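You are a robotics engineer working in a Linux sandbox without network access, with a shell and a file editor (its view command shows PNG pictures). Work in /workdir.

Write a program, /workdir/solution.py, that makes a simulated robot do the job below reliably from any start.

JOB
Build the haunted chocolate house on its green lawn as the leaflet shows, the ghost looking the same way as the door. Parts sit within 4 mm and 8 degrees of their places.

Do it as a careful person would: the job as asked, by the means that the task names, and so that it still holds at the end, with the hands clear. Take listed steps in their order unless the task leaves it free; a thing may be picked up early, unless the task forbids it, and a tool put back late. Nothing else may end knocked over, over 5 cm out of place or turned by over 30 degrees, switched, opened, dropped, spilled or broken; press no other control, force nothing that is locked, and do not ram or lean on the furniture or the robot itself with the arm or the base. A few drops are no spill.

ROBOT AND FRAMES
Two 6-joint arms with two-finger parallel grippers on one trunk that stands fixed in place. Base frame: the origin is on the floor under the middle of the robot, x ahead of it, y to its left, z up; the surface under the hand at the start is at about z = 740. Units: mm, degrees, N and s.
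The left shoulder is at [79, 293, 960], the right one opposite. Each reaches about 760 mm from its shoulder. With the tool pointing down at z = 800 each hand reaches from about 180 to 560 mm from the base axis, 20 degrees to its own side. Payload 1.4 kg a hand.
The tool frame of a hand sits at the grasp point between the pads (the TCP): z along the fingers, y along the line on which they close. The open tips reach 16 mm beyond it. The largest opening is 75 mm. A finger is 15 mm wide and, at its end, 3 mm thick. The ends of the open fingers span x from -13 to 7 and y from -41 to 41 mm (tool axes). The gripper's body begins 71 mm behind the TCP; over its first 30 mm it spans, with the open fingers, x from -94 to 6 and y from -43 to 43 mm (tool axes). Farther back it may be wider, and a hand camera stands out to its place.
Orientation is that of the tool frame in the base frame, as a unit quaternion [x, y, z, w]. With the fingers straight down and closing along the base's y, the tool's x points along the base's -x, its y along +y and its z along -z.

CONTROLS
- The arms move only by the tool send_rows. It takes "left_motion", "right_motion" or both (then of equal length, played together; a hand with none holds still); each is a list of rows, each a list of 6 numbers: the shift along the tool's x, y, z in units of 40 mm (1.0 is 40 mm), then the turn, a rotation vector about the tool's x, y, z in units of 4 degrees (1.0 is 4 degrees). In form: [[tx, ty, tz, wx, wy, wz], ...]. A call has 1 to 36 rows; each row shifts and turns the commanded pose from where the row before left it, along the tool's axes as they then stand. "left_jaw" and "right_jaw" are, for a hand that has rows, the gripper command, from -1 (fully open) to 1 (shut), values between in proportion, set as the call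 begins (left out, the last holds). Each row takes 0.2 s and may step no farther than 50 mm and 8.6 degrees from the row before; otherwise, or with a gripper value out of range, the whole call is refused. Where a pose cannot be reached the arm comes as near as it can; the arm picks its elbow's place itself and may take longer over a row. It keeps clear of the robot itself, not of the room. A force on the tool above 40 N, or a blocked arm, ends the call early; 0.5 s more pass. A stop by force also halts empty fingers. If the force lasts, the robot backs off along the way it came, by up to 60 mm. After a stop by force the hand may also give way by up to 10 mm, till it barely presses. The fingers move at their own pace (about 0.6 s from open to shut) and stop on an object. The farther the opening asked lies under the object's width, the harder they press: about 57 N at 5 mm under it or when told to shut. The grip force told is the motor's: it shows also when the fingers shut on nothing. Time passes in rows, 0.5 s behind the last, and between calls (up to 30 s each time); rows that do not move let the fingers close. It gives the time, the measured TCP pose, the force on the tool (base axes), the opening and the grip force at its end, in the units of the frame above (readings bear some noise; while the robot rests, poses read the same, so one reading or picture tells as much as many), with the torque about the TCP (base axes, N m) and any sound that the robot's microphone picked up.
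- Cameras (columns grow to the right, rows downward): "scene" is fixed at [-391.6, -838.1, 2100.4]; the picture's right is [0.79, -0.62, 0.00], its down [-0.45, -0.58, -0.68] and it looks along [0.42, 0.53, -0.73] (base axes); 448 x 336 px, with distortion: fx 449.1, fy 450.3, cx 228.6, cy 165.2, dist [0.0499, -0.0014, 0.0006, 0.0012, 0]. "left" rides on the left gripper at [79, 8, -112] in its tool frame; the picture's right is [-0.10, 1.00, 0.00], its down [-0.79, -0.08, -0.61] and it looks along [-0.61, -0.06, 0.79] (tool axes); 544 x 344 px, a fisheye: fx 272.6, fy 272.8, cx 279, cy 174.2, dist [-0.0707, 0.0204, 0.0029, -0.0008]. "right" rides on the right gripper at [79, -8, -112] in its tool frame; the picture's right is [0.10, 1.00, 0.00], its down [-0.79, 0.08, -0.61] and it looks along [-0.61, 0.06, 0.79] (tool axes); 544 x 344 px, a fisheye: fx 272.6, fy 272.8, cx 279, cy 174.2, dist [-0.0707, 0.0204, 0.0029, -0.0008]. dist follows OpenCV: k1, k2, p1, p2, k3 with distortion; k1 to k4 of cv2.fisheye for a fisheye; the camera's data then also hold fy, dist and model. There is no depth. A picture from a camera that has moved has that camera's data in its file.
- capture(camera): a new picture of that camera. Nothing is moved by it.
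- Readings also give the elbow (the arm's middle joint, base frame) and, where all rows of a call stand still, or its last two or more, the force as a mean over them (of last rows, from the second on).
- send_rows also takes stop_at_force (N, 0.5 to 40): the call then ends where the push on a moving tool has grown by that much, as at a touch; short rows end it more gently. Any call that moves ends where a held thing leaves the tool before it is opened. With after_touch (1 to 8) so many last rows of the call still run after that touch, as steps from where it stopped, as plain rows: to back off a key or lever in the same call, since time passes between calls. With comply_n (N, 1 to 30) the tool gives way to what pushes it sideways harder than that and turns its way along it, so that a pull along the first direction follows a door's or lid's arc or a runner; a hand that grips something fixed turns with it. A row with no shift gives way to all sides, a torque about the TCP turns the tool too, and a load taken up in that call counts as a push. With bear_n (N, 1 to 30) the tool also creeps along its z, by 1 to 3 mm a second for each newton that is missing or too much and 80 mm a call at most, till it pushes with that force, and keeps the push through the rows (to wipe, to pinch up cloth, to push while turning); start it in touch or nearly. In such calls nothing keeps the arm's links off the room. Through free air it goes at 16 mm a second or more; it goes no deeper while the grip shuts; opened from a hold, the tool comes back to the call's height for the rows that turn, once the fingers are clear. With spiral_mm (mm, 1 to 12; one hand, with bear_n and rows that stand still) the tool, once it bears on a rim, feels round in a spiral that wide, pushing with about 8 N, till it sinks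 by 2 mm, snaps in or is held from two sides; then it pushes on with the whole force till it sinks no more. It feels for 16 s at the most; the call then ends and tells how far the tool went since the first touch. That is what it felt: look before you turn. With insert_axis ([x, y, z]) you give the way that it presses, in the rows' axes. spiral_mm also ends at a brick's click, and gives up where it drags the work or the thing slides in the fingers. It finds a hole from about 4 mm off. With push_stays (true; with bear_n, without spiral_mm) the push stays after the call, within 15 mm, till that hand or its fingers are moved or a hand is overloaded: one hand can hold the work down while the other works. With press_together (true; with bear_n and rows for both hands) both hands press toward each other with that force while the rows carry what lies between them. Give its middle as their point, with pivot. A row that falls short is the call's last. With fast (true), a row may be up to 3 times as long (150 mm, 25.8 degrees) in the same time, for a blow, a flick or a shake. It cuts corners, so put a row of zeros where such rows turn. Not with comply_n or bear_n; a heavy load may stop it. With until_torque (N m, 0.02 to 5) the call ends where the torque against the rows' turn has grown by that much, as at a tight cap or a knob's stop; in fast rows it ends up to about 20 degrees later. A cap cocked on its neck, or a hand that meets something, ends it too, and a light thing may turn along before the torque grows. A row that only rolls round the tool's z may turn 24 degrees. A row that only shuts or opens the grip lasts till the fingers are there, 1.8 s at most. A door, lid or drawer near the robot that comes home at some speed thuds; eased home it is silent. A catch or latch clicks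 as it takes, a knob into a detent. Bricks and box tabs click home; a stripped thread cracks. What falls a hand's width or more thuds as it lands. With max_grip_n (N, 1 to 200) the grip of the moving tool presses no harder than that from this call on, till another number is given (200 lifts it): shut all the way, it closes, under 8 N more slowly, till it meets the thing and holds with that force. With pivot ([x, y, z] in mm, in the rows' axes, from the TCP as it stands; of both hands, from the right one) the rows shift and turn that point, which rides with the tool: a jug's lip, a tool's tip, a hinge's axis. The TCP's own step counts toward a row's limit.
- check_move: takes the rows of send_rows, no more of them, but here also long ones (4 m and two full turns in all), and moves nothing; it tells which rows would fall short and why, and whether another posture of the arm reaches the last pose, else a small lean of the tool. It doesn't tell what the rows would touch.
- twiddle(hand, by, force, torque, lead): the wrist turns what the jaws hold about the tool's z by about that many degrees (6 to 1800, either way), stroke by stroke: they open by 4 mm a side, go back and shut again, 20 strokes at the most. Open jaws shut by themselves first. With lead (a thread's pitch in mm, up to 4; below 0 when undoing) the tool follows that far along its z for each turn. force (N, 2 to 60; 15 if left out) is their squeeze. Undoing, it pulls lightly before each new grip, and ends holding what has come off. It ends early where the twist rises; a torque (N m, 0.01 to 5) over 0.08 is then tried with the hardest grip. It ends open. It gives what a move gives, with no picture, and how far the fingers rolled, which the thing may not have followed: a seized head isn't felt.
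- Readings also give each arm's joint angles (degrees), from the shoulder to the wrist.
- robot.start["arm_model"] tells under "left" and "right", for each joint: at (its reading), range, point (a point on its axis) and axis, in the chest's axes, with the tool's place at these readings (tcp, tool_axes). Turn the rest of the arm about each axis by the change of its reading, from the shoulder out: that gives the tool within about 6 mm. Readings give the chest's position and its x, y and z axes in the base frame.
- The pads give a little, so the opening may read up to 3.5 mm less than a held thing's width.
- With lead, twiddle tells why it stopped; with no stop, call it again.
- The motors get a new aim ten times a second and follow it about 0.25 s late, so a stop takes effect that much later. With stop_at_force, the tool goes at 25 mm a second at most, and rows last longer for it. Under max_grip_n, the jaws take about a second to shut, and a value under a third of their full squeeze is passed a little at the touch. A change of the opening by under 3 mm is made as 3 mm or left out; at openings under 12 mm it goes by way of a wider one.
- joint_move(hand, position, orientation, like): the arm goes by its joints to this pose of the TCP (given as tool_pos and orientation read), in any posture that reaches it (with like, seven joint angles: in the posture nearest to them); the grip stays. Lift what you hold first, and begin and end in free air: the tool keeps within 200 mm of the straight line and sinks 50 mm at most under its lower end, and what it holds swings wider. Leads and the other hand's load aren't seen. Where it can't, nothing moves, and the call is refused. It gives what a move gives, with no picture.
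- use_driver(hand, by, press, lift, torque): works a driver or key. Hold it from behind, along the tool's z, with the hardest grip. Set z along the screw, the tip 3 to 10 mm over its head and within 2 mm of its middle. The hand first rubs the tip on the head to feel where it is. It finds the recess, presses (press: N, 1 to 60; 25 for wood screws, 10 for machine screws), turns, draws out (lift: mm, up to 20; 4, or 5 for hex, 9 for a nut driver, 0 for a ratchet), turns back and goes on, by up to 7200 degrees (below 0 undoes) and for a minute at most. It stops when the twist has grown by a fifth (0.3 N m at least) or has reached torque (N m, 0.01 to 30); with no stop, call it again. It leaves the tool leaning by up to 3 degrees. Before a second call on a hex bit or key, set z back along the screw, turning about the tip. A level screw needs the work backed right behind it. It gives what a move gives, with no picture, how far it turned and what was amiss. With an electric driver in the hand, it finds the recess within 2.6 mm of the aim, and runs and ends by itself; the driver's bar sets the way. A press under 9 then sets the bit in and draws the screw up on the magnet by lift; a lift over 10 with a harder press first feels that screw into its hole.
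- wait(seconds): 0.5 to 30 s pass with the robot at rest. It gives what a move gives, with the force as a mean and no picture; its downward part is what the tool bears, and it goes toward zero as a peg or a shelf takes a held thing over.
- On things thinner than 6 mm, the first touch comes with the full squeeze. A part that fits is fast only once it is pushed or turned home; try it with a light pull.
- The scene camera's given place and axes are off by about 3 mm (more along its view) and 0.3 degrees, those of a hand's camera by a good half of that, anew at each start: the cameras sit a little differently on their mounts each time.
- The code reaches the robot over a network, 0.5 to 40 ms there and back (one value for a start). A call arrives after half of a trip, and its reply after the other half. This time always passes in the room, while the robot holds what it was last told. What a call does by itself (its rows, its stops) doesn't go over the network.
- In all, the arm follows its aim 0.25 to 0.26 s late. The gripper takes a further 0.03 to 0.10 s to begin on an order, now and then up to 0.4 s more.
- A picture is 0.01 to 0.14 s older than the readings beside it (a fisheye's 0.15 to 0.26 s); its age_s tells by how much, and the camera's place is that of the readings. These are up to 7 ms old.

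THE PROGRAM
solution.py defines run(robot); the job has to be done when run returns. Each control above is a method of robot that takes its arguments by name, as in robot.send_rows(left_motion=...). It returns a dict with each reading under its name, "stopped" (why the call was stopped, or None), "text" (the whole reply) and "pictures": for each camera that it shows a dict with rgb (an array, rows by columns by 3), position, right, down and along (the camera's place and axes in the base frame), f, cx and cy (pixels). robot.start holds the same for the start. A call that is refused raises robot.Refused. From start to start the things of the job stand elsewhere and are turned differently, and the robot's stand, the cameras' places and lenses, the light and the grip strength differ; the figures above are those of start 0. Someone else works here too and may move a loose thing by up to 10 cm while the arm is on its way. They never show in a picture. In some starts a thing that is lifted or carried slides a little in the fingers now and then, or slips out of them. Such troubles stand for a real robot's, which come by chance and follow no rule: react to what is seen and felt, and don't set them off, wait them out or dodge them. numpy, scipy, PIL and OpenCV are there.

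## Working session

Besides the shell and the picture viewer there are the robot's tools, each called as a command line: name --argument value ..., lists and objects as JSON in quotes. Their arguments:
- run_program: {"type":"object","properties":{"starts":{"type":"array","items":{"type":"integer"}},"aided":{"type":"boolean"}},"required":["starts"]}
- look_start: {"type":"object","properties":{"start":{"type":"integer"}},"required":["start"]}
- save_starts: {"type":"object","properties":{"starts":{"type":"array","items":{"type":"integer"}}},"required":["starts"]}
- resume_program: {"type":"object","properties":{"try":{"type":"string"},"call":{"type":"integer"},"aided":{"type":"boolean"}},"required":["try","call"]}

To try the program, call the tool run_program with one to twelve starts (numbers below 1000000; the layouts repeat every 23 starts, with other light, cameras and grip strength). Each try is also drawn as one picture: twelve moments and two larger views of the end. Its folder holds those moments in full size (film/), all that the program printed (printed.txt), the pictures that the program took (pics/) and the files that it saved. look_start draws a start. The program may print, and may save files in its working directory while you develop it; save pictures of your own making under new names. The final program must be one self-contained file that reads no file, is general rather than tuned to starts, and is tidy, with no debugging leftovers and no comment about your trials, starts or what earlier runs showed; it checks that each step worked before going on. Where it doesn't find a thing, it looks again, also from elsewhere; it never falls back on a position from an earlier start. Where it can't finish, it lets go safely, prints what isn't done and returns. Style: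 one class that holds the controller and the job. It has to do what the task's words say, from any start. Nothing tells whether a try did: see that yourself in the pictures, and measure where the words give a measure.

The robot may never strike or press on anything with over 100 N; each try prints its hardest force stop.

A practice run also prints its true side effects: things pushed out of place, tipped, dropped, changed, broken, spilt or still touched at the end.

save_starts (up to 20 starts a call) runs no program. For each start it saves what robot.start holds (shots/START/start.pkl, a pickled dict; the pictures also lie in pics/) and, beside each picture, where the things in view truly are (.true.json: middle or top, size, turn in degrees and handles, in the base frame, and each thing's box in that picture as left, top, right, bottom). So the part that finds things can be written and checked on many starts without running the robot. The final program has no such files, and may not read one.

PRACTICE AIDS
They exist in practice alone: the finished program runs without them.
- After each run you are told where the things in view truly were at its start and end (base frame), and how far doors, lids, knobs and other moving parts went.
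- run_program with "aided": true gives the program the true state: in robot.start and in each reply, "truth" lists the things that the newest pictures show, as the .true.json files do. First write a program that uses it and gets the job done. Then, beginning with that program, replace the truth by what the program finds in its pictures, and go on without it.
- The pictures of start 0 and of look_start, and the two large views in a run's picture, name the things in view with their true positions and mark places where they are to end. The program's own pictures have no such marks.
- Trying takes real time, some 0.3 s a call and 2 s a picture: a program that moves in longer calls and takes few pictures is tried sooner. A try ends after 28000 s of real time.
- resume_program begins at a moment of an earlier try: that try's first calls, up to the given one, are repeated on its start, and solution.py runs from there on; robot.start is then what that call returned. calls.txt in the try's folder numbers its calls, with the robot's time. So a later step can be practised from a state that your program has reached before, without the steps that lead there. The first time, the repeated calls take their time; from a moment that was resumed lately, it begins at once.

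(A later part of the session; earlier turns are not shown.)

```bash
cd /workdir && head -c 29500 src/p3.py
```

```text
    def look(self, arm, trusting=False):
        """Takes a picture at rest and follows every thing that it should show.

        A trusting look refines what another has just made sure of.
        """
        if not self.resting:
            self.take_readings(self.robot.wait(seconds=0.5))
            self.resting = True
        view = self.make_view(arm, self.robot.capture(camera=arm.hand)['pictures'][arm.hand])
        for thing in self.things:
            if thing is not self.leaflet and self.known(thing) and (thing.parent is None or self.in_hand(thing)):
                self.try_fit(view, thing, 0.45) if trusting else self.track(view, thing)
        return view

    def holder(self):
        return next((arm for arm in self.arms.values() if arm.held), None)

    def upright(self, thing):
        return self.place(thing)[2, 2] > 0.98

    def in_hand(self, thing):
        return any(thing is arm.held for arm in self.arms.values())

    def track(self, view, thing):
        """Fits a thing where it was, by colours or by edges alone, or where it has slid if that is clearly better."""
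        before, family, support, enough = self.remember(), self.family(thing), None, 0.0
        for by_colour, slid in ((True, False), (False, False), (True, True)):
            self.restore(before)
            if slid:
                enough = max(0.6, support + 0.12)
                self.loosen(thing, self.slack(thing))
                self.loosen(view.arm.tool, spread(*JOLT) * (thing is self.lawn and bool(self.holder())))
            share = self.fit(view, family, by_colour)
            if share >= enough:
                support, enough, best = share, share + 0.05, self.remember()
                seen = [(member.support, member.shown) for member in family]
            if support >= 0.85 or not any(shown for _, shown in seen):
                break
        self.restore(best if support >= 0.45 else before)
        for member, values in zip(family, seen):
            member.support, member.shown = values
        if thing is self.lawn and thing.shown > 60:
            thing.missed = thing.support < 0.45
        elif support >= 0.45 or thing is not self.lawn and sum(member.shown for member in family) > 25:
            thing.missed = support < 0.45
        for member in family:
            if member.kind == 'ghost' and member.support >= 0.45 and support >= 0.45:
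                self.read_face(view, member)

    def slack(self, thing):
        """How a thing may have slid or leaned: on the table, between the fingers or in its place."""
        if thing.parent is None:
            axes = np.kron(np.eye(2), thing.pose[:3, :3].T)
            return axes @ spread(6, 6, 0, 0, 0, 0 if thing.kind in ROUND and self.upright(thing) else 4) @ axes.T
        if self.in_hand(thing):
            axes, pinched = adjoint(np.linalg.inv(thing.pose)), self.holder().grasp.pinch
            return axes @ spread(1.5, 0.3, 1.5, 0.3 + 2 * pinched, 4, 0.3 + 2 * pinched) @ axes.T + spread(0, 0, 4, 0, 0, 0)
        return spread(2, 5, 2, 2, 3, 2) if thing.kind == 'roof' else spread(1, 1, 3, 3, 3, 0.3)

    # ------------------------------------------------------------ planning

    def joints_for(self, arm, tools):
        """The joint readings at which the tool truly has these poses."""
        nominal = np.linalg.inv(arm.base.pose) @ tools @ np.linalg.inv(arm.flange.pose @ arm.tool.pose)
        return arm_joints(arm.hand, nominal) - arm.offsets

    def tool_at(self, arm, joints):
        return arm.base.pose @ arm_frames(arm.hand, joints + arm.offsets)[-1] @ arm.flange.pose @ arm.tool.pose

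    def obstacles(self, *without):
        """All that stands about, as models with their poses."""
        left_out = {member.number for thing in (*without, *(arm.held for arm in self.arms.values())) if thing
                    for member in self.family(thing)}
        found = [(LEAFLET_SPACE if thing is self.leaflet else thing.shape, self.place(thing))
                 for thing in self.things if self.known(thing) and thing.number not in left_out]
        if self.leaflet.pose is None:
            found.append((UNSEEN_LEAFLET, np.eye(4)))
        if self.lawn.pose is None or self.block.pose is None:
            found.append((UNSEEN_SPACE, shift(z=50 * (self.lawn.pose is None and len(self.family(self.lawn)) > 3))))
        return found + [(ROBOT_TRUNK, np.eye(4)), (BACK_CORNERS, shift(self.edge))]

    def table_room(self, thing, poses, shares=(1,)):
        """The room about a thing's foot at these poses on the table, to what else stands there and to its edge."""
        (near, far), (right, left) = WORK_AREA
        grid = np.stack(np.meshgrid(np.arange(near, far, 4.0), np.arange(right, left, 4.0), TABLE + np.array([3, 16])), -1)
        room = distances(self.obstacles(thing) + [(DROP, shift(self.edge - 9))], grid).min(-1)
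        points = apply(poses, np.vstack([rim(thing.shape) * share for share in shares]))
        return sample(np.pad(room, 1, constant_values=-FAR), (points[..., :2] - (near, right)) / 4 + 1).min(-1)

    def bulk(self, thing, pose):
        """A thing at a pose as obstacles to the fingers; they may reach into a tray's holes."""
        return [(member.shape, pose @ between(self.place(thing), self.place(member)))
                for member in self.family(thing) if member.kind not in TRAYS]

    @staticmethod
    def load(arm):
        """Points on what a hand holds, in the tool frame."""
        return apply(arm.held.pose, SKINS[arm.held.kind]) if arm.held else NO_LOAD

    def clearance(self, arm, joints, gap, obstacles, load=NO_LOAD):
        """The room left about the arm and its load in each of these postures."""
        frames = arm.base.pose @ np.array(arm_frames(arm.hand, joints + arm.offsets))
        elbow, bend, wrist = frames[2:5, :, :3, 3]
        links = np.stack([(elbow + bend) / 2, (elbow + 3 * bend) / 4, bend, wrist, wrist + 40 * frames[4, :, :3, 0]], 1)
        room = np.minimum(distances(obstacles, links), links[..., 2] - TABLE).min(1) - 42
        return np.minimum(room, hand_room(self.tool_at(arm, joints), gap, obstacles, load))

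    def way_out(self, arm, tool, gap, obstacles, load=NO_LOAD, upright=False):
        """The best straight way from a pose into free air, as its cost and its shift; None if there is none."""
        up, back = np.array([0, 0, 1.0]), -tool[:3, 2]
        aside = np.vstack([0.2 * AROUND[::3], 0.6 * AROUND])
        headings = unit(np.vstack([up, back, up + back, up + aside] if not upright else [up]))
        poses = np.tile(tool, (len(headings), len(WAY_STEPS), 1, 1))
        poses[..., :3, 3] += headings[:, None] * WAY_STEPS[:, None]
        joints = self.joints_for(arm, poses)
        reached = np.minimum.accumulate(joint_room(joints), axis=1) > 1
        if not reached.any():
            return None
        clear = np.full(reached.shape, -FAR)
        clear[reached] = self.clearance(arm, joints[reached], gap, obstacles, load)
        ways = []
        for heading, room, postures in zip(headings, clear, joints):
            safe = np.minimum.accumulate(room) > min(room[0], 3) - 0.4
            for k in np.flatnonzero(safe & (room >= FREE_AIR) & (WAY_STEPS >= 35)):
                cost = (6 / (room[1:k + 1].clip(0, 12) + 1)).sum() / 5 + 1 - heading[2] + abs(WAY_STEPS[k] - 65) / 150
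                ways.append((cost, heading * WAY_STEPS[k], postures[k]))
        for cost, way, posture in sorted(ways, key=lambda way: way[0])[:25]:
            if self.in_free_air(arm, posture, gap, obstacles, load):
                return cost, way
        return None

    def in_free_air(self, arm, posture, gap, obstacles, load):
        """Whether the shoulder can lift the hand clear of everything from here."""
        lifted = posture - np.outer([0, 2, 4, 7, 10, 14, 19], [0, 1, 0, 0, 0, 0])
        return self.clearance(arm, lifted, gap, obstacles, load).min() >= FREE_AIR - 2

    def opening(self, arm, thing, pose, grasp):
        """The opening that leaves the fingers most room about a thing at this pose, and that room."""
        joints, others = self.joints_for(arm, pose @ grasp.pose)[None], self.obstacles(thing)
        own = self.bulk(thing, pose)
        gaps = np.unique(np.minimum(grasp.width + np.minimum([24, 16, 10, 6], grasp.spare), OPEN))
        rooms = [min(self.clearance(arm, joints, gap, others)[0] - 1.5, self.clearance(arm, joints, gap, own)[0] + 0.5,
                     (gap - grasp.width) / 2) + gap / 100 for gap in gaps]
        if self.clearance(arm, joints, grasp.width, others)[0] < 2.5:
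            return gaps[-1], 0.0
        return gaps[np.argmax(rooms)], max(rooms)

    def dip_room(self, arm, thing, pose, grasp):
        """For either end of a part's foot, the room left to the hand and its joints while that end dips into the hole."""
        ends, lean = foot_ends(thing.kind, grasp.pose)
        dips = np.array([shift(z=z) @ pose @ ends @ shift(x) @ turn(Y, lean) for x, z in ((-2, 13), (2, 6))])
        tools = (dips @ np.linalg.inv(ends) @ grasp.pose).reshape(4, 4, 4)
        joints, others = self.joints_for(arm, tools), self.obstacles(thing)
        room = np.minimum(hand_room(tools, grasp.width, [entry for entry in others if entry[0] is not self.lawn.shape]),
                          self.clearance(arm, np.nan_to_num(joints), grasp.width, others) + 5)
        return np.minimum(room, 2 * joint_room(joints) + 3).reshape(2, 2).min(0)

    def berth(self, arm, thing, pose, grasp, placing):
        """How a hand comes to a thing at this pose and leaves, empty and loaded; None if it can't."""
        tool = pose @ grasp.pose
        joint_margin = joint_room(self.joints_for(arm, tool))
        if not joint_margin > 2:
            return None
        gap, room = self.opening(arm, thing, pose, grasp)
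        if room < 1.5:
            return None
        inserting = placing and thing.kind in FOOT and pose[2, 3] > TABLE + 3
        dipping = self.dip_room(arm, thing, pose, grasp).max() if inserting else FAR
        if dipping < 2.5:
            return None
        others, dragged = self.obstacles(thing), thing.kind in TRAYS
        empty = self.way_out(arm, tool, gap, others + self.bulk(thing, pose), upright=dragged)
        loaded = empty if dragged else empty and self.way_out(arm, shift(z=RISE) @ tool, grasp.width, others,
                                                              apply(np.linalg.inv(grasp.pose), SKINS[thing.kind]))
        if not loaded:
            return None
        sight = np.linspace((tool @ arm.mount)[:3, 3], tool[:3, 3] - [0, 0, 0 if dragged else 15], 40)[:-4]
        hidden = distances(others, sight).min() < 0
        eaves = hand_room(tool, gap, [entry for entry in others if entry[0] is MODELS['roof']], floor=False)
        crowding = 20 / np.clip(min(eaves, dipping), 2, 14)
        return Record(gap=gap, empty=empty[1], loaded=loaded[1],
                      cost=3 / room + 8 / joint_margin + empty[0] + loaded[0] + 2 * hidden + crowding)

    def plan(self, thing, path, goals, margin=3.0):
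        """The best hand and grasp to take a thing along a path and on to one of the goals; None if there is none."""
        grasps, poses, options = thing.grasps, self.grasp_poses(thing), []
        for arm in self.arms.values():
            tools = np.array([*path, *goals])[:, None] @ poses
            rooms = np.minimum(*(joint_room(self.joints_for(arm, shift(z=z) @ tools)) for z in (0, 2 * RISE)))
            first, last = rooms[:len(path)].min(0), rooms[len(path):]
            for goal, k in zip(*np.nonzero(np.minimum(first, last) > margin)):
                cost = grasps[k].cost + grasps[k].failures + 0.3 * arm.parked
                options.append((cost + 8 / first[k] + 8 / last[goal, k], cost, arm.hand, k, goal))
        berths, plans, tried = {}, [], set()
        for _, cost, hand, k, goal in sorted(options):
            arm, ends = self.arms[hand], []
            if len(plans) >= 14 or len(berths) > 400 or plans and len(berths) > 160:
                break
            if (hand, k) in tried:
                continue
            for end, placing in ((goals[goal], True), (path[0], False)):
                key = hand, placing, np.round(end @ poses[k], 1).tobytes()
                if key not in berths:
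                    berths[key] = self.berth(arm, thing, end, grasps[k], placing)
                if not berths[key]:
                    break
                ends.append(berths[key])
            else:
                tried.add((hand, k))
                postures = self.joints_for(arm, path @ poses[k])
                if self.clearance(arm, postures, grasps[k].width, self.obstacles(thing))[1:].min(initial=FAR) > 6:
                    cost += ends[0].cost + ends[1].cost
                    plans.append(Record(arm=arm, thing=thing, grasp=grasps[k], gap=ends[1].gap, way=ends[1].empty, cost=cost))
        return min(plans, key=lambda plan: plan.cost, default=None)

    def pinches(self, thing):
        """The pinches that suit a part as it lies, each drawn back till the fingertips clear what is under it."""
        pose, pinches = self.place(thing), []
        trays = [(tray.shape, tray.pose) for tray in (self.lawn, self.block) if tray.pose is not None]
        level = np.degrees(np.arctan2(-pose[2, 0], pose[2, 1]))
        rolls = turn(Z, level + np.arange(0, 180, 30) if thing.kind in ROUND else [0])
        for (point, line, width), roll in itertools.product(PINCHES[thing.kind], rolls):
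            frame = roll @ shift(*point)
            frame[:3, :3] = frame[:3, :3] @ Rotation.align_vectors([line], [(0, 1, 0)])[0].as_matrix()
            tools = pose @ frame @ (turn(Y, np.arange(0, 360, 10))[:, None] @ turn(Z, [0, 180])).reshape(-1, 4, 4)
            tools, edges = tools[tools[:, 2, 2] < -0.5], width > 10 and thing.kind not in ROUND
            backs = (3.3 - hand_room(tools, width + 6, trays)).clip(0) / -tools[:, 2, 2] if len(tools) else ()
            for tool, back in zip(tools, backs):
                tool = tool @ shift(z=-back)
                if back < (21 if edges else 10) and hand_room(tool, width + 3, self.bulk(thing, pose), floor=False) > 0:
                    cost = (8 if edges else 4) * (1 + tool[2, 2]) + length((point - thing.shape.middle)) / 40
                    pinches.append(Record(point=point, pose=between(pose, tool), width=width, spare=24, cost=cost,
                                          failures=0, pinch=True, sink=4.0 * (back > 11)))
        return pinches

    def meeting(self, giver, thing, hold):
        """The best plan for the other hand to take over a part that is held so; None if there is none."""
        taker, aloft, obstacles = self.arms[OTHER[giver.hand]], shift(z=2 * TABLE), self.obstacles(thing)

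        def hand(grasp):
            parts = grown([(LINKS[6], aloft @ grasp.pose), (GRIPPER_BODY, aloft @ grasp.pose)], ARMS_APART - 3)
            return parts + [(gripper(round(grasp.width)), aloft @ grasp.pose)]

        givings = self.joints_for(giver, MEETINGS[:, None] @ WITHDRAWAL[[0, -1]])
        giver_rooms = joint_room(givings).min(1)
        tools, givings, giver_rooms = (values[giver_rooms > 6] for values in (MEETINGS, givings, giver_rooms))
        beneath = distances(obstacles, tools[:, :3, 3] * [1, 1, 0] + [0, 0, TABLE + 10]).clip(0)
        efforts = (tools[:, 2, 3] - TABLE) / 100 - beneath / 40 + length(givings[:, 0] - READY) / 200
        costs = np.array([grasp.cost + grasp.failures for grasp in thing.grasps])
        if thing.kind not in LOOSE:
            costs += np.min([(self.grasp_costs(thing, goal) + 10 / (rooms - 4).clip(0.1)).clip(max=12)
                             for goal in self.place(thing.base) @ self.seats(thing)
                             for rooms in [joint_room(self.joints_for(taker, goal @ self.grasp_poses(thing)))]], 0)
        load, plans = apply(np.linalg.inv(hold.pose), SKINS[thing.kind]), []
        for index in np.argsort(costs)[:250]:
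            grasp = thing.grasps[index]
            gap, ways = min(grasp.width + min(16, grasp.spare), OPEN), aloft @ grasp.pose @ WITHDRAWAL
            apart = hand_room(ways, gap, hand(hold)).min()
            if apart < 3 or hand_room(ways, gap, self.bulk(thing, aloft)).min() < 1:
                continue
            apart = min(apart, 12, hand_room(aloft @ hold.pose @ WITHDRAWAL, hold.width + 12, hand(grasp)).min())
            takings = self.joints_for(taker, tools[:, None] @ between(hold.pose, grasp.pose) @ WITHDRAWAL[[0, -1]])
            rooms = np.minimum(giver_rooms, joint_room(takings).min(1))
            totals = costs[index] + 12 / max(apart, 1) + efforts + 30 / rooms.clip(0.1)
            for k in np.argsort(totals)[:8] if apart >= 3 else ():
                links = [grown(self.body(arm, joints[k, 0])[:3], ARMS_APART) for arm, joints in ((giver, givings), (taker, takings))]
                if rooms[k] > 6 and min(self.clearance(giver, givings[k], OPEN, obstacles + links[1], load).min(),
                                        self.clearance(taker, takings[k], OPEN, obstacles + links[0]).min()) > 22:
                    plans.append(Record(arm=taker, thing=thing, grasp=grasp, gap=gap, posture=givings[k, 0], cost=totals[k]))
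                    break
            if len(plans) >= 10:
                break
        return min(plans, key=lambda plan: plan.cost, default=None)

    def rescue(self, thing):
        """The best plan to pinch a fallen part so that the other hand can take it over; None if there is none."""
        pose, options, plans = self.place(thing), [], []
        chance = np.random.default_rng(thing.attempts)
        for arm, pinch in itertools.product(self.arms.values(), self.pinches(thing)):
            room = joint_room(self.joints_for(arm, np.array([shift(z=z) for z in (0, 2 * RISE)]) @ pose @ pinch.pose)).min()
            if room > 3:
                options.append((pinch.cost + 8 / room + 0.5 * chance.random(), arm, pinch))
        for cost, arm, pinch in sorted(options, key=lambda option: option[0])[:120]:
            if sum(plan.arm is arm for plan in plans) < 3:
                start = self.berth(arm, thing, pose, pinch, False)
                meeting = start and self.meeting(arm, thing, pinch)
                if meeting:
                    plans.append(Record(arm=arm, thing=thing, grasp=pinch, gap=start.gap, way=start.empty,
                                        cost=cost + start.cost + meeting.cost))
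        return min(plans, key=lambda plan: plan.cost, default=None)

    @staticmethod
    def grasp_poses(thing):
        return np.array([grasp.pose for grasp in thing.grasps])

    def strain(self, thing, poses, costs=0.0, obstacles=()):
        """A rough cost of holding a thing at these poses, by pose, arm and grasp; grasps that come to the same are one."""
        grasps = self.grasp_poses(thing)
        useful = np.isfinite(costs + np.zeros(len(grasps)))
        strain = np.full((len(poses), 2, len(grasps)), HOPELESS)
        tools = np.array(poses)[:, None] @ grasps[useful]
        free = (distances(obstacles, apply(tools, HAND_BACK[:, :3])) - HAND_BACK[:, 3]).min(-1) > 12 if obstacles else 1
        for k, arm in enumerate(self.arms.values()):
            strain[:, k, useful] = 10 / (free * joint_room(self.joints_for(arm, tools)) - 4).clip(10 / HOPELESS)
        headings = 1 if thing.kind in ('door gable', 'ghost') else len(GRASPS[thing.kind][0][1])
        return (strain + costs).reshape(len(poses), -1, headings, len(LEANS)).min(2).reshape(len(poses), -1)

    def grasp_costs(self, thing, pose):
        """What each grasp costs, with the room that it leaves to the hand among the parts on the lawn."""
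        built = self.bulk(self.lawn, self.lawn.pose) + [(self.lawn.shape, self.lawn.pose)]
        rooms = [hand_room(pose @ grasp.pose, grasp.width + 8, built) if grasp.cost < 5 else 0 for grasp in thing.grasps]
        return np.array([grasp.cost + 8 / (min(room, 12) - 2) if room > 3 else np.inf
                         for grasp, room in zip(thing.grasps, rooms)])

    def effort(self, lawns, blocks):
        """How hard the steps left would be for each pose of the lawn, and each of the block while the gables are taken."""
        memory, total = self.remember(), np.zeros((len(lawns), len(blocks)))
        for thing in self.parts_left():
            seat = self.seats(thing)[0]
            goal, racked = self.place(thing.base) @ seat, thing.parent is self.block
            placing = self.strain(thing, lawns @ between(self.lawn.pose, goal), self.grasp_costs(thing, goal),
                                  self.obstacles(thing, self.lawn) if thing.kind == 'tombstone' else ())
            if self.known(thing):
                taking = self.strain(thing, blocks @ thing.pose if racked and 'gable' in thing.kind else [self.place(thing)])
                placing = placing[:, None] + taking.clip(max=HOPELESS if racked else HANDING_ON)
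                total += placing.min(-1).clip(max=HOPELESS)
            thing.parent, thing.pose = thing.base, seat
        self.restore(memory)
        return total

    def drag_path(self, tray, cost_at):
        """The poses along which to drag a tray to where the given cost and the way cost least; one pose if it stays."""
        poses = turn(Z, MOVES[..., 2]) @ shift(*-tray.pose[:3, 3]) @ tray.pose
        poses[..., :3, 3] = tray.pose[:3, 3] + MOVES * [1, 1, 0]
        here = tuple(np.argwhere(~MOVES.any(-1))[0])
        room = self.table_room(tray, poses.reshape(-1, 4, 4)).reshape(poses.shape[:3])
        free = room > min(9, room[here] - 1)
        free[free] = self.strain(tray, poses[free], [np.inf if grasp.cost > 1.2 else 0 for grasp in tray.grasps]).min(1) < 8
        free[here] = True
        regions, _ = ndimage.label(free, np.ones((3, 3, 3)))
        ends = (regions == regions[here]) & ~(MOVES % (40, 40, 20) if tray is self.lawn else 0 * MOVES).any(-1)
        costs, crowding = np.full(room.shape, np.inf), 1 / room.clip(3, 30) - 1 / 30
        costs[ends] = cost_at(poses[ends]) + 20 * crowding[ends]
        costs[here] -= DRAG_COST
        ahead = costs
        for _ in range(40):
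            onward = ndimage.grey_erosion(ahead, structure=-MOVE_COST, mode='constant', cval=np.inf) + 3 * crowding
            ahead = np.where(free, np.minimum(costs, onward), np.inf)
        path, ahead = [here], np.pad(ahead, 1, constant_values=np.inf)
        while costs[path[-1]] > ahead[tuple(np.add(path[-1], 1))]:
            onward = ahead[tuple(slice(k, k + 3) for k in path[-1])] + np.where(MOVE_COST > 0, MOVE_COST, np.inf)
            path.append(tuple(np.add(path[-1], np.unravel_index(onward.argmin(), onward.shape)) - 1))
        return poses[tuple(np.transpose(path))]

    def other_arm(self, arm):
        """The other arm, with what it holds, as obstacles."""
        other = self.arms[OTHER[arm.hand]]
        held = [(other.held.shape, self.place(other.held))] if other.held else []
        return grown(self.body(other, other.joints) + held, ARMS_APART)

    def route(self, arm, start, goal, more=()):
        """Postures from one in free air to another, over an arch as high as the things between them need.

        Returns the room that it has to spare with them.
        """
        obstacles, load = [*self.obstacles(), *self.other_arm(arm), *more], self.load(arm)
        best, lift = (-np.inf, None), np.eye(6)[1]
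        for first, second, steepness in ARCHES:
            corners = [start, *[start - first * lift] * steepness, *[goal - second * lift] * steepness, goal]
            path = BPoly(np.array(corners)[:, None], [0, 1])(np.linspace(0, 1, 41))
            if joint_room(path[1:-1]).min() >= min(0, *joint_room(path[[0, -1]])):
                room = self.clearance(arm, path, arm.gap, obstacles, load)
                spots = self.tool_at(arm, path)[:, :3, 3]
                needed = np.minimum(*(min(room[end], FREE_AIR) - 3 + 0.12 * length(spots - spots[end]) for end in (0, -1)))
                best = max(best, ((room - needed.clip(max=25)).min(), path), key=lambda entry: entry[0])
                if best[0] >= 0:
                    break
        return best

    # ------------------------------------------------------------ moving

    def play(self, arm, postures, gap=None, pressing=False, **options):
        """Sends one row for each posture, and takes the readings. Returns how far the tool trails, in its own axes."""
        poses = [arm.command, *arm_frames(arm.hand, np.array(postures))[-1]]
        rows = [(as_step(between(*pair)) / ROW).tolist() for pair in zip(poses, poses[1:])]
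        if not np.isfinite(rows).all():
            raise RuntimeError('a pose is out of reach')
        self.resting = arm.parked = False
        if gap is not None:
            options[arm.hand + '_jaw'] = float(np.clip(1 - 2 * gap / OPEN, -1, 1))
        for first in range(0, len(rows), 36):
            self.take_readings(self.robot.send_rows(**{arm.hand + '_motion': rows[first:first + 36]}, **options))
            arm.command, tool = poses[min(first + 36, len(rows))], self.read_tool(arm.hand)
            stopped = self.reply['stopped'] or 'out of reach' in self.reply['text']
            if stopped:
                arm.command = tool
            self.check_hold(arm)
            if stopped:
                raise RuntimeError('the arm was stopped')
            lag = as_step(between(arm.command, tool))
            if length(lag[:3]) > (50 if pressing else 16):
                raise RuntimeError('the arm is held back')
        if not pressing:
            arm.command = arm.command @ as_pose(0.3 * lag.clip(-JOLT, JOLT))
        return lag

    def posture(self, arm):
        return arm_joints(arm.hand, arm.command)

    @staticmethod
    def paced(arm, path, speed=1.0):
        """Postures a row apart along a path, gentle at both ends. At speed 1 a row is 40 mm or 8 degrees."""
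        if not np.isfinite(path).all():
            raise RuntimeError('a pose is out of reach')
        poses = arm_frames(arm.hand, path)[-1]
        steps = np.array([as_step(between(*pair)) for pair in zip(poses, poses[1:])])
        sizes = length(steps[:, :3]) / 40, length(steps[:, 3:]) / 8, np.abs(np.diff(path, axis=0)).max(1) / 9
        run = np.r_[0, np.cumsum(np.max(sizes, 0) + 1e-6)]
        for count in itertools.count(1):
            pace = np.minimum(np.minimum(np.arange(count), np.arange(count)[::-1]) + 1, 3) / 3
            if pace.sum() * speed >= run[-1]:
                return list(np.transpose([np.interp(np.cumsum(pace) / pace.sum() * run[-1], run, column)
                                          for column in path.T]))

    def straight(self, arm, start, end, speed):
        """Postures a row apart on the straight line between two poses of the tool."""
        step = as_step(between(start, end))
        poses = np.array([start @ as_pose(share * step) for share in np.linspace(0, 1, 12)])
        return self.paced(arm, self.joints_for(arm, poses), speed)

    def slide(self, arm, tool, speed=0.5, **options):
        postures = self.straight(arm, self.tool_at(arm, self.posture(arm)), tool, speed)
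        return self.play(arm, postures + postures[-1:], **options)

    def lead(self, arm, aim, tolerance, spot=np.eye(4)):
        """Leads a spot on the held thing, or else the tool, by sight to where aim() wants it."""
        frame = arm.held or arm.tool
        for _ in range(5):
            goal = aim()
            miss = between(goal, self.place(frame) @ spot)[:3, 3]
            if (np.abs(miss) < tolerance).all():
                return
            if length(miss) < 6:
                arm.command = self.read_tool(arm.hand)
            self.slide(arm, goal @ between(self.place(frame) @ spot, self.place(arm.tool)), 0.4)
            self.look_holding(arm) if arm.held else self.look(arm)

    def relax(self, arm):
        """Takes the command back to where the tool is, so that it presses on nothing."""
        lag = self.play(arm, self.paced(arm, np.array([self.posture(arm), arm.joints]), 0.4), pressing=True)
        if length(lag[:3]) > 10:
            arm.command = self.read_tool(arm.hand)

    def leave(self, arm):
        """Takes the hand, with what it holds, into free air."""
        load, start = self.load(arm), self.posture(arm)
        obstacles, tool = self.obstacles(), self.tool_at(arm, start)
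        if self.in_free_air(arm, start, arm.gap, obstacles, load):
            return
        raised = shift(z=RISE * (self.clearance(arm, start[None], arm.gap, obstacles, load)[0] < 1)) @ tool
        way = self.way_out(arm, raised, arm.gap, obstacles, load)
        end = shift(*(way[1] if way else unit([0, 0, 1] - tool[:3, 2]) * 30)) @ raised
        if way or joint_room(self.joints_for(arm, np.array([raised, end]))).min() > 0:
            postures = self.straight(arm, tool, raised, 0.25) + self.straight(arm, raised, end, 0.5)
        else:
            postures = self.paced(arm, np.array([start, start - [0, 6, 0, 0, 0, 0]]), 0.4)
        if self.watcher and self.clearance(arm, np.array(postures), arm.gap, self.other_arm(arm), load).min() < 8:
            self.park(self.watcher)
        self.play(arm, postures)

    def travel(self, arm, joints, gap=None, alone=True):
        """Brings an arm to a posture in free air, as a rule with the other arm out of its way."""
        self.watcher = None
        if alone:
            self.park(self.arms[OTHER[arm.hand]])
        self.leave(arm)
        best = -9, None
        for stops
```

```bash
cd /workdir && tail -c +29450 src/p3.py; cat src/p4.py
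```

```text
eave(arm)
        best = -9, None
        for stops in ((), (READY,), (PARKED,)):
            postures = [self.posture(arm), *stops, joints]
            spares, paths = zip(*(self.route(arm, *ends) for ends in zip(postures, postures[1:])))
            best = max(best, (min(spares) - 3 * len(stops), paths), key=lambda entry: entry[0])
            if best[0] >= -3:
                break
        if best[1] is None:
            raise RuntimeError('there is no clear way')
        postures = [posture for path in best[1] for posture in self.paced(arm, path)]
        self.play(arm, postures + postures[-1:], gap)

    def park(self, arm):
        if not arm.parked:
            self.travel(arm, PARKED, alone=False)
            arm.parked = True

    # ------------------------------------------------------------ looking about

    def viewpoints(self, arm, spot, distance):
        """Postures that show a spot in the open part of an arm's picture, each with its cost, heading and lean."""
        headings, leans = (grid.ravel() for grid in np.meshgrid(np.arange(0, 360, 15.0), np.arange(-30, 46, 7.5)))
        sight = apply(arm.mount, distance * unit(np.array([0, -0.27, 1])))[0]
        joints = self.joints_for(arm, shift(*spot) @ turn(Z, headings) @ turn(Y, -leans) @ DOWN @ shift(*-sight))
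        room = joint_room(joints)
        costs = 10 / room.clip(1) + length(joints - arm.joints) / 200
        return tuple(values[room > 4] for values in (joints, costs, headings, leans))

    def look_at(self, spot, distance, heading=None, lean=0.0):
        """Takes a picture of a spot, if possible looking towards this heading. Returns None if no hand gets there."""
        options = []
        for arm in self.arms.values():
            joints, costs, headings, leans = self.viewpoints(arm, spot, distance)
            costs += np.abs(leans - lean) / 20 + 0.6 * arm.parked + 9 * bool(arm.held)
            if heading is not None:
                costs += np.abs((headings - heading + 180) % 360 - 180) / 30
            options += zip(costs, itertools.repeat(arm), joints)
        obstacles = self.obstacles()
        clear = ((arm, joints) for _, arm, joints in sorted(options, key=lambda option: option[0])
                 if self.clearance(arm, joints[None], OPEN, obstacles, self.load(arm))[0] > 26)
        for arm, joints in itertools.islice(clear, 0, 15, 7):
            if self.attempt(self.travel, arm, joints, None if arm.held else OPEN):
                return self.look(arm)
        return None

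    def watch(self, arm, goal, ways):
        """Has the free arm watch from the side while this one brings its thing to a goal and leaves by these ways."""
        watcher, thing = self.arms[OTHER[arm.hand]], arm.held
        tool, spot = goal @ np.linalg.inv(thing.pose), apply(goal, thing.shape.middle)[0]
        there, *leaving = (self.body(arm, self.joints_for(arm, shift(*way) @ tool)) for way in (np.zeros(3), *ways))
        joints, costs, _, leans = map(np.concatenate, zip(*(self.viewpoints(watcher, spot, distance)
                                                            for distance in (220, 280, 350, 440))))
        eyes = (self.tool_at(watcher, joints) @ watcher.mount)[:, :3, 3]
        marks = apply(goal, thing.shape.corners[(thing.shape.corners @ BEARINGS.T).argmax(0)])
        sights = marks + (eyes[:, None] - marks) * np.linspace(0.03, 0.75, 25)[:, None, None, None]
        worth = (distances(self.obstacles() + there, sights) > 0).all(0).mean(1)
        worth *= 0.25 + np.abs(unit(eyes - spot) @ tool[:3, 1])
        costs += np.abs(leans - 25) / 40 - 4 * np.log(worth / length(eyes - spot) + 1e-6)
        working = grown(sum(leaving, there), ARMS_APART)
        obstacles = self.obstacles() + working + self.other_arm(watcher)
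        clear = (posture for posture in joints[np.argsort(costs)]
                 if self.clearance(watcher, posture[None], OPEN, obstacles)[0] > 20)
        for posture in itertools.islice(clear, 5):
            if self.route(watcher, self.posture(watcher), posture, working)[0] >= 0:
                if self.attempt(self.travel, watcher, posture, OPEN, False):
                    self.watcher = watcher
                    return self.loosen(thing, self.slack(thing))
        self.park(watcher)

    def survey(self):
        """Looks over the whole table, from other sides too while a thing is missing."""
        views = [self.make_view(arm, self.robot.start['pictures'][arm.hand]) for arm in self.arms.values()]
        for view in views:
            self.calibrate(view)
        wanted = [self.lawn, self.block, *(thing for thing in self.things if thing.kind in LOOSE)]
        for swing in (0, 50, -50):
            for x, y, heading in SURVEY:
                views.append(self.look_at((x, y, TABLE), 350, heading + swing, 15 * (x > 500)))
            views = [view for view in views if view]
            for thing in wanted:
                if thing.pose is None:
                    self.seek(thing, views)
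            if all(thing.pose is not None for thing in wanted):
                break
        memory = self.remember()
        self.seek(self.leaflet, views)
        pose = self.leaflet.pose
        self.restore(memory)
        self.leaflet.pose = pose
        self.find_edge(views)

    def find(self, thing):
        """Looks for a thing that is not where it was: first near its last place, then all over the table."""
        last = thing.dropped if thing.dropped is not None else self.place(thing)[:2, 3] if self.known(thing) else None
        spots = [] if last is None else [(*last, heading) for heading in (0, 80, -80)]
        views, studied = [], []
        for x, y, heading in spots + [(x, y, heading + swing) for swing in (25, -25) for x, y, heading in SURVEY]:
            view = self.look_at((x, y, TABLE), 400 if thing is self.lawn else 330, heading)
            views = views[-2:] + [view] if view else views
            if view and (self.stays(view, thing) or thing.dropped is None and thing.kind in LOOSE + TRAYS and self.seek(thing, views)
                         or len(views) == 3 and thing.kind not in TRAYS and self.study(thing, views, studied)):
                thing.dropped, thing.missed = None, False
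                return True
        return False

    def stays(self, view, thing):
        """Whether a view shows a thing where it was last known to be."""
        if thing.pose is None or thing.parent is None and (thing.missed or thing.dropped is not None):
            return False
        self.track(view, thing)
        return thing.support >= 0.65 and thing.shown >= 12

    def study(self, part, views, studied):
        """Looks closely at a spot where these views show a part's colours, unless it has been studied already.

        Returns whether the part was found there.
        """
        part.parent = part.pose = None
        score, pose = self.lies_shown(part, [self.clues(view) for view in views])[0]
        self.take_readings(self.reply)
        spot = apply(pose, part.shape.middle)[0]
        if score < 0.12 or any(length(spot - other) < 30 for other in studied):
            return False
        studied.append(spot)
        close = [self.look_at(spot, 170 + 1.2 * part.shape.radius, heading, 8) for heading in (-110, 0, 110)]
        close = [view for view in close if view]
        if not self.seek_fallen(part, (views + close)[-3:]):
            return False
        if self.upright(part) and part.pose[2, 3] < TABLE + 3:
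            self.suppose(part, on_table(part.pose), 1.5)
        return True

    def inspect(self, parts, view=None):
        """Measures how parts stand on the lawn, from other sides too till each has shown well and in its place.

        A part that no picture shows where it should is looked for on the table.
        """
        absences = {part.number: 0 for part in parts}
        for heading in (None, 55, -55, 0):
            if not view:
                spot = np.mean([apply(self.place(part), part.shape.middle)[0] for part in parts], 0)
                view = self.look_at(spot, 300, heading, 20)
            for part in parts if view and not self.lawn.missed else ():
                self.track(view, part)
                if part.shown >= 20:
                    absences[part.number] += 1 if part.support < 0.4 else -9
                    parts = [other for other in parts if other is not part or part.support < 0.55 or not self.seated(part)]
            if not parts:
                return
            view = None
        for part in parts:
            if absences[part.number] >= 2:
                seat = part.pose
                if not self.find(part):
                    self.reset(part, part.base, seat, self.slack(part))

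    def find_face(self, ghost):
        """Looks at the ghost from several sides till its face has shown well."""
        for swing in (0, 0, 120, -120, 60, -60, 180):
            if ghost.face.max() > 1.5:
                return
            pose = self.place(ghost)
            front = pose @ turn(Z, FACINGS[ghost.face.argmax()] if ghost.face.max() > 0.2 else swing)
            self.look_at(pose[:3, 3] + [0, 0, 35], 190, np.degrees(np.arctan2(front[1, 1], front[0, 1])), 22)
            if ghost.missed:
                raise RuntimeError('the ghost is not where it was')

    # ------------------------------------------------------------ handling

    def root(self, thing):
        return thing if thing.parent is None or self.in_hand(thing) else self.root(thing.parent)

    def nudged(self, thing):
        """Allows for a small shift of whatever a thing stands in."""
        if thing is not None:
            self.loosen(self.root(thing), spread(1, 1, 0, 0, 0, 0.5))

    def take(self, plan):
        """Goes to a thing step by step, making sure that it is still there, and grips it."""
        arm, thing, grasp, way, giver = plan.arm, plan.thing, plan.grasp, plan.way, self.holder()
        root, planned = self.root(thing), self.place(thing) @ grasp.pose

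        def aim(share):
            tool = self.place(thing) @ grasp.pose
            change = as_step(between(planned, tool))
            if root.missed or length(change[:3]) > 16 or length(change[3:]) > 8:
                raise RuntimeError(f'the {root.kind} is not where it was')
            return shift(*(share * way)) @ tool @ shift(z=grasp.sink * (share == 0))

        def failure(words):
            self.loosen(root, self.slack(root))
            for other in thing.grasps:
                other.failures += 0.7 * (other.point == grasp.point) + 0.3 * (other is grasp)
            return RuntimeError(f'the fingers {words} the {thing.kind}')

        self.travel(arm, self.joints_for(arm, aim(1)), plan.gap, alone=not giver)
        self.look(arm)
        above = ((apply(self.place(thing), thing.shape.corners) - planned[:3, 3]) @ unit(way)).max() + 23
        tolerance = 1.2 if grasp.sink else 4, (plan.gap - grasp.width) / 8, 4
        self.lead(arm, lambda: aim(np.clip(above / length(way), 0.1, 0.8)), tolerance)
        lag = self.slide(arm, aim(0), 0.3, pressing=True)
        if length(lag[:3]) > 5 + grasp.sink:
            raise failure('met')
        self.look(arm)
        if length(between(aim(0), self.place(arm.tool))[:3, 3]) > 6 + grasp.sink / 2:
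            raise failure('are not at')
        self.play(arm, [self.posture(arm)], 0.0, pressing=True, max_grip_n=DRAG_GRIP if thing.kind in TRAYS else GRIP)
        self.nudged(None if giver else thing.parent)
        if not -4.5 < arm.gap - grasp.width < 4:
            self.play(arm, [self.posture(arm)], plan.gap, pressing=True)
            raise failure('missed')
        thing.origin = None if giver else (thing.parent, thing.pose)
        self.hand_over(thing, arm.tool)
        arm.held, arm.grasp = thing, grasp
        if giver:
            giver.held = None
        loose = np.array([1, 0, 1, grasp.pinch, 1, thing.kind in ROUND or grasp.pinch])
        thing.pose = as_pose(as_step(thing.pose @ grasp.pose) * loose) @ np.linalg.inv(grasp.pose)
        axes = adjoint(np.linalg.inv(thing.pose))
        self.renew(thing, axes * loose @ np.linalg.inv(axes), axes @ spread(0.6, 0.4, 0.6, 0.6, 0.7, 0.6) @ axes.T)

    def pass_over(self, giver):
        """Offers the pinched part to the other hand, which takes it by a proper grasp."""
        thing = giver.held
        self.leave(giver)
        self.loosen(thing, self.slack(thing))
        self.look(giver)
        plan = self.meeting(giver, thing, self.present_grasp(giver))
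        if not plan:
            return self.put(giver, None, [])
        self.travel(giver, plan.posture)
        self.loosen(thing, self.slack(thing))
        self.look(giver)
        plan.way = (self.place(thing) @ plan.grasp.pose)[:3, :3] @ WITHDRAWAL[-1, :3, 3]
        try:
            self.take(plan)
        except RuntimeError:
            plan.grasp.failures += 1
            self.withdraw(plan.arm)
            raise
        self.play(giver, [self.posture(giver)], min(giver.grasp.width + 12, OPEN), pressing=True)
        self.withdraw(giver)
        self.loosen(thing, self.slack(thing) / 4)
        self.look(giver)
        self.park(giver)

    def withdraw(self, arm):
        """Draws an empty hand straight back if it is near the other one."""
        near = length(self.place(arm.tool)[:3, 3] - self.place(self.arms[OTHER[arm.hand]].tool)[:3, 3])
        if near < 90:
            self.relax(arm)
            self.slide(arm, self.place(arm.tool) @ shift(z=min(near / 2 - 85, -45)), 0.4)

    @staticmethod
    def present_grasp(arm):
        return Record(pose=np.linalg.inv(arm.held.pose), width=arm.grasp.width, spare=arm.grasp.spare)

    def check_hold(self, arm):
        """Makes sure that what a hand holds is still between its fingers. A plate may fall back into its slot."""
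        thing = arm.held
        if thing and arm.gap < arm.grasp.width - min(5.5, 0.7 * arm.grasp.width):
            self.hand_over(thing, None)
            arm.held, thing.missed = None, True
            if thing.kind not in TRAYS:
                thing.dropped = apply(thing.pose, thing.shape.middle)[0, :2]
                racked = thing.origin and thing.origin[0] is self.block
                self.reset(thing, *(thing.origin if racked else (None, None)), spread(0.5, 0.5, 0.5, 2, 1, 0.5))
            raise RuntimeError(f'the {thing.kind} slipped out')

    def look_holding(self, arm):
        """Looks at the held thing and its surroundings, first from the side if the other arm watches."""
        thing = arm.held
        self.loosen(thing, self.slack(thing) / (30 if self.watcher else 400))
        watched = bool(self.watcher and self.look(self.watcher)) and thing.shown >= 20 and thing.support > 0.5
        self.look(arm, trusting=watched and not self.lawn.missed)
        self.check_hold(arm)

    def carry(self, arm, base, seats):
        """Brings the held thing over the best of its seats on a base (None: the table). Returns that seat."""
        thing = arm.held
        self.leave(arm)
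        grasp = self.present_grasp(arm)
        berths = [(self.berth(arm, thing, self.place(base) @ seat, grasp, True), seat) for seat in seats]
        berth, seat = min((pair for pair in berths if pair[0]), key=lambda pair: pair[0].cost, default=(None, None))
        if not berth:
            return None
        self.travel(arm, self.joints_for(arm, shift(*berth.loaded) @ shift(z=RISE) @ self.place(base) @ seat @ grasp.pose))
        if base:
            self.watch(arm, self.place(base) @ seat, [berth.empty])
        self.look_holding(arm)
        return seat

    def site(self, base, seat):
        """The pose of a seat in the room, as long as its base shows where it should."""
        if base and self.root(base).missed:
            raise RuntimeError('the lawn is not where it was')
        return self.place(base) @ seat

    def insert(self, arm, base, seat):
        """Dips one end of the tab or peg into its hole, leads it to the hole's side, rights it and lets it down."""
        thing = arm.held
        (choices, lean), depth = foot_ends(thing.kind, np.linalg.inv(thing.pose)), FOOT[thing.kind][1]

        def ends(end, steps):
            """Poses of the foot's low end for steps: along and across the hole, height over its rim, lean."""
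            return np.array([self.site(base, seat) @ end @ shift(along, across, depth + height) @ turn(Y, tilt)
                             for along, across, height, tilt in steps])

        def postures(end, steps):
            return self.joints_for(arm, ends(end, steps) @ np.linalg.inv(thing.pose @ end))

        def press(steps, home=()):
            """Goes through steps of the low end, then of the whole part from its seat. Returns the part's pose from there."""
            poses = [self.site(base, seat) @ as_pose(step) @ np.linalg.inv(thing.pose) for step in home]
            rows = [*(postures(end, steps) if steps else ()), *(self.joints_for(arm, pose) for pose in poses)]
            self.play(arm, rows + rows[-1:], pressing=True)
            self.loosen(arm.tool, spread(*JOLT / 2))
            self.nudged(base)
            self.look_holding(arm)
            return between(self.site(base, seat), self.place(thing))

        down, aside, jams = np.array([0, 0, -1, 0, 0, 0]), 0.0, np.zeros(2)
        for _ in range(5):
            rooms = self.dip_room(arm, thing, self.site(base, seat), self.present_grasp(arm))
            if rooms.max() < -1:
                break
            choice = np.argmax(rooms.clip(max=6) + rooms / 100 - jams)
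            end = choices[choice]
            self.lead(arm, lambda: ends(end, [(-2.5, aside, 4, lean)])[0], (1.5, 0.8, 1.8), end)
            pose = press([(-2.5, aside + wag, height, lean) for wag, height in DIP_STEPS])
            _, across, height = between(end, pose @ end)[:3, 3] - [0, 0, depth]
            if height < -2:
                pose = press([(along, aside, -4, lean) for along in (-1, 0.5, 2, 3)]
                             + [(3, aside, -4, tilt) for tilt in np.linspace(lean, 0, 5)[1:]]
                             + [(2, aside, -6, 0), (1, aside, -8, 0)], [0 * down, 3 * down])
                for push in (4, 7, 10):
                    if 0.8 < pose[2, 3] < depth - 3 * (push > 4):
                        pose = press([], WIGGLE + push * down)
                if pose[2, 3] < 2.5:
                    return
                jams[choice] += 1
            else:
                aside = np.clip(aside - 0.5 * across, -1.5, 1.5)
            self.relax(arm)
            self.slide(arm, shift(z=np.clip(depth + 8 - pose[2, 3], 8, 18)) @ self.place(arm.tool), 0.15)
            self.nudged(base)
            self.look_holding(arm)
        raise RuntimeError(f'the {thing.kind} did not go in')

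    def set_down(self, arm, base, seat):
        """Lowers the held thing onto the table or, the roof, onto the gables."""
        for height, tolerance in ((RISE, 4), (4, 0.8 if base else 4)):
            self.lead(arm, lambda: shift(z=height) @ self.site(base, seat), (max(tolerance, 1.5), tolerance, 2.5))
        self.slide(arm, shift(z=-2) @ self.site(base, seat) @ np.linalg.inv(arm.held.pose), 0.1, pressing=True)

    def let_go(self, arm, base=None, seat=None):
        thing = arm.held
        gap, _ = self.opening(arm, thing, self.place(thing), self.present_grasp(arm))
        self.attempt(self.relax, arm)
        self.attempt(self.play, arm, [self.posture(arm)], gap, True)
        if not arm.held:
            return
        self.hand_over(thing, base)
        arm.held = None
        if thing.kind in FOOT and base:
            turned = as_step(between(seat, thing.pose))[5] * (thing.kind in ROUND)
            self.reset(thing, base, seat @ turn(Z, turned), spread(0.4, 0.4, 0.8, 2, 0.7, 0.5))
        elif base:
            self.reset(thing, base, seat @ shift(y=between(seat, thing.pose)[1, 3]), spread(0.6, 1.5, 0.5, 0.4, 1, 0.4))
        elif self.upright(thing):
            self.suppose(thing, on_table(thing.pose), 3.0)
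        else:
            self.loosen(thing, self.slack(thing))
        self.leave(arm)
        if base:
            self.inspect([thing], self.watcher and self.look(self.watcher))
        else:
            self.look(arm)

    # ------------------------------------------------------------ the job

    @staticmethod
    def alike(thing, pose):
        """All poses in which a thing looks as it does in this one."""
        step = {'door gable': 360, 'ghost': 360}.get(thing.kind, 15 if thing.kind in ROUND else 180)
        return pose @ turn(Z, np.arange(0, 360, step))

    def seats(self, part):
        """All poses on its base in which a part stands right."""
        facing = FACINGS[part.face.argmax()] if part.kind == 'ghost' else 0
        return self.alike(part, shift(*part.spot[:3]) @ turn(Z, part.spot[3] - facing))

    def seated(self, part):
        for seat in self.seats(part) if part.parent is part.base else ():
            miss = between(seat, part.pose)
            turned = as_step(miss)[3:] * [1, 1, part.kind not in ROUND or part.kind == 'ghost']
            if length(apply(miss, part.shape.middle) - part.shape.middle)[0] < 3.2 and length(turned) < 5.5:
                return True
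        return False

    def stands(self, thing):
        """Poses on the table with free room for a thing and the fingers."""
        headings = range(0, {'ghost': 360, 'door gable': 360}.get(thing.kind, 1 if thing.kind in ROUND else 180), 30)
        poses = np.array([shift(x, y, TABLE) @ turn(Z, heading)
                          for x in range(240, 601, 40) for y in range(-400, 481, 40) for heading in headings])
        return poses[self.table_room(thing, poses, (1, 0.7, 0.35)) > 30]

    def hand_on(self, thing, goals):
        """Sets a thing down on the table where a hand can take it on to one of its goals."""
        stands, costs = self.stands(thing), [grasp.cost for grasp in thing.grasps]
        resting = self.strain(thing, stands)
        ranks = sum((resting + self.strain(thing, [pose], extra)).min(1)
                    for pose, extra in ((self.place(thing), costs), (goals[0], self.grasp_costs(thing, goals[0]))))
        for stand in stands[np.argsort(ranks)[:12]]:
            plan = self.plan(thing, [stand], goals, 6) and self.plan(thing, [self.place(thing)], self.alike(thing, stand))
            if plan:
                self.take(plan)
                return self.put(plan.arm, None, self.alike(thing, stand))
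        raise RuntimeError(f'no hand can bring the {thing.kind} to its place')

    def put(self, arm, base, seats):
        """Puts the held thing on one of these seats; on the table if the hand can't bring it there."""
        seat = self.carry(arm, base, seats)
        if seat is None:
            base, stands = None, np.array([arm.held.origin[1]]) if arm.grasp.pinch else self.stands(arm.held)
            rooms = joint_room(self.joints_for(arm, stands @ np.linalg.inv(arm.held.pose)))
            seat = self.carry(arm, None, stands[np.argsort(-rooms)[:20]])
        if seat is None:
            raise RuntimeError(f'there is no place for the {arm.held.kind}')
        (self.insert if base and arm.held.kind in FOOT else self.set_down)(arm, base, seat)
        self.let_go(arm, base, seat)

    def drag(self, tray, path):
        """Slides a tray along as much of a path as one hand can, by the web between two holes. Returns whether it did."""
        for count in sorted({int(np.ceil(share * len(path))) for share in (1, 0.8, 0.6, 0.45, 0.3)} - {1}, reverse=True):
            plan = self.plan(tray, path[:count - 1], path[count - 1:count], 5)
            if plan:
                arm = plan.arm
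                self.take(plan)
                tools = path[:count] @ np.linalg.inv(tray.pose)
                tools[:, 2, 3] = self.place(arm.tool)[2, 3] + 1
                postures = np.vstack([self.posture(arm), self.joints_for(arm, tools[1:])])
                try:
                    self.play(arm, self.paced(arm, postures, 0.3), pressing=True)
                finally:
                    if arm.held:
                        self.let_go(arm)
                return True
        return False

    def shift_lawn(self):
        """Drags the lawn if the steps left are much easier elsewhere. Returns whether it did."""
        blocks = np.array([shift(-pull) @ self.block.pose for pull in (0, 50, 100)])

        def cost_at(lawns):
            apart = [distances([(self.block.shape, block)], apply(lawns, rim(self.lawn.shape) + [0, 0, 9])).min(1) for block in blocks]
            return (self.effort(lawns, blocks) + [0, DRAG_COST, DRAG_COST + 0.5] + HOPELESS * (np.transpose(apart) < [0, 12, 12])).min(1)

        return self.drag(self.lawn, self.drag_path(self.lawn, cost_at))

    def draw_block_near(self):
        """Drags the block to where the gables are within reach. Returns whether it did."""
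        if self.block_home is None:
            self.block_home = self.block.pose
        return self.drag(self.block, self.drag_path(self.block, lambda blocks: self.effort([self.lawn.pose], blocks)[0]))

    def put_block_back(self):
        """Drags the block back if it stands far from where it stood. Returns whether it did."""
        def away(poses):
            return length(apply(poses, rim(self.block.shape)) - apply(self.block_home, rim(self.block.shape))).mean(-1)

        return (self.block_home is not None and away(self.block.pose) > 30
                and self.drag(self.block, self.drag_path(self.block, lambda blocks: away(blocks) / 4)))

    def advance(self, part):
        """Does the next move that brings a part nearer to its place."""
        arm = self.holder()
        for thing in (self.lawn,) if arm else (self.lawn, part if part.dropped is not None else self.root(part)):
            if (thing.pose is None or thing.missed or thing.dropped is not None) and not self.find(thing):
                part.attempts += 5
                raise RuntimeError(f'the {thing.kind} is not to be seen')
        if arm:
            unsure = arm.held.kind == 'ghost' and arm.held.face.max() < 0.5
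            return self.pass_over(arm) if arm.grasp.pinch else self.put(arm, arm.held.base, [] if unsure else self.seats(arm.held))
        for cover in self.parts:
            if cover.kind == COVERS.get(part.kind) and cover.parent is cover.base and part.parent is part.base:
                return self.hand_on(cover, self.place(cover.base) @ self.seats(cover))
        upright = self.upright(part)
        if upright and (len(self.family(self.lawn)) == 1 and self.shift_lawn() or 'gable' not in part.kind and self.put_block_back()):
            return
        if part.kind == 'ghost' and upright:
            self.find_face(part)
        goals = self.place(part.base) @ self.seats(part)
        plan = (upright or part.kind != 'ghost') and self.plan(part, [self.place(part)], goals)
        if plan and (upright or plan.cost < 14):
            self.take(plan)
            self.put(plan.arm, part.base, self.seats(part))
        elif not upright:
            plan = self.rescue(part) or plan
            if not plan:
                raise RuntimeError(f'no hand can pick up the {part.kind}')
            self.take(plan)
            part.face = np.zeros(len(FACINGS))
        elif not (part.parent is self.block and self.draw_block_near() or part.kind not in LOOSE and self.shift_lawn()):
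            self.hand_on(part, goals)

    def parts_left(self):
        return [part for part in self.parts if not self.seated(part)]

    def check_house(self):
        """Measures the finished house anew: every part, and the way that the ghost looks."""
        ghost = next(part for part in self.parts if part.kind == 'ghost')
        for part in self.parts:
            self.loosen(part, self.slack(part) / 25)
        self.inspect(self.parts)
        if ghost.parent is ghost.base:
            ghost.face *= 0.3 / max(ghost.face.max(), 0.3)
            self.find_face(ghost)

    def attempt(self, action, *arguments):
        """Does something that may go wrong; then the hands stop pressing. Returns whether it went well."""
        try:
            action(*arguments)
            return True
        except (RuntimeError, ValueError, self.robot.Refused) as trouble:
            print('Trouble:', trouble)
        for arm in self.arms.values():
            if length(between(arm.command, self.read_tool(arm.hand))[:3, 3]) > 6 and action != self.relax:
                self.attempt(self.relax, arm)
        return False

    def clear_hands(self):
        """Sets down what the hands still hold and takes them out of the way."""
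        for arm in self.arms.values():
            if arm.held:
                self.put(arm, None, [])
        for arm in sorted(self.arms.values(), key=lambda arm: arm is not self.watcher):
            self.park(arm)

    def build(self):
        self.attempt(self.survey)
        for _ in range(3):
            while self.parts_left() and self.parts_left()[0].attempts < ATTEMPTS:
                part = self.parts_left()[0]
                part.attempts += 1
                self.attempt(self.advance, part)
            if self.parts_left() or self.attempt(self.check_house) and not self.parts_left():
                break
        any(self.attempt(self.clear_hands) for _ in range(3))
        if self.parts_left():
            print('Not done:', ', '.join(part.kind for part in self.parts_left()))


def run(robot):
    Builder(robot).build()
```

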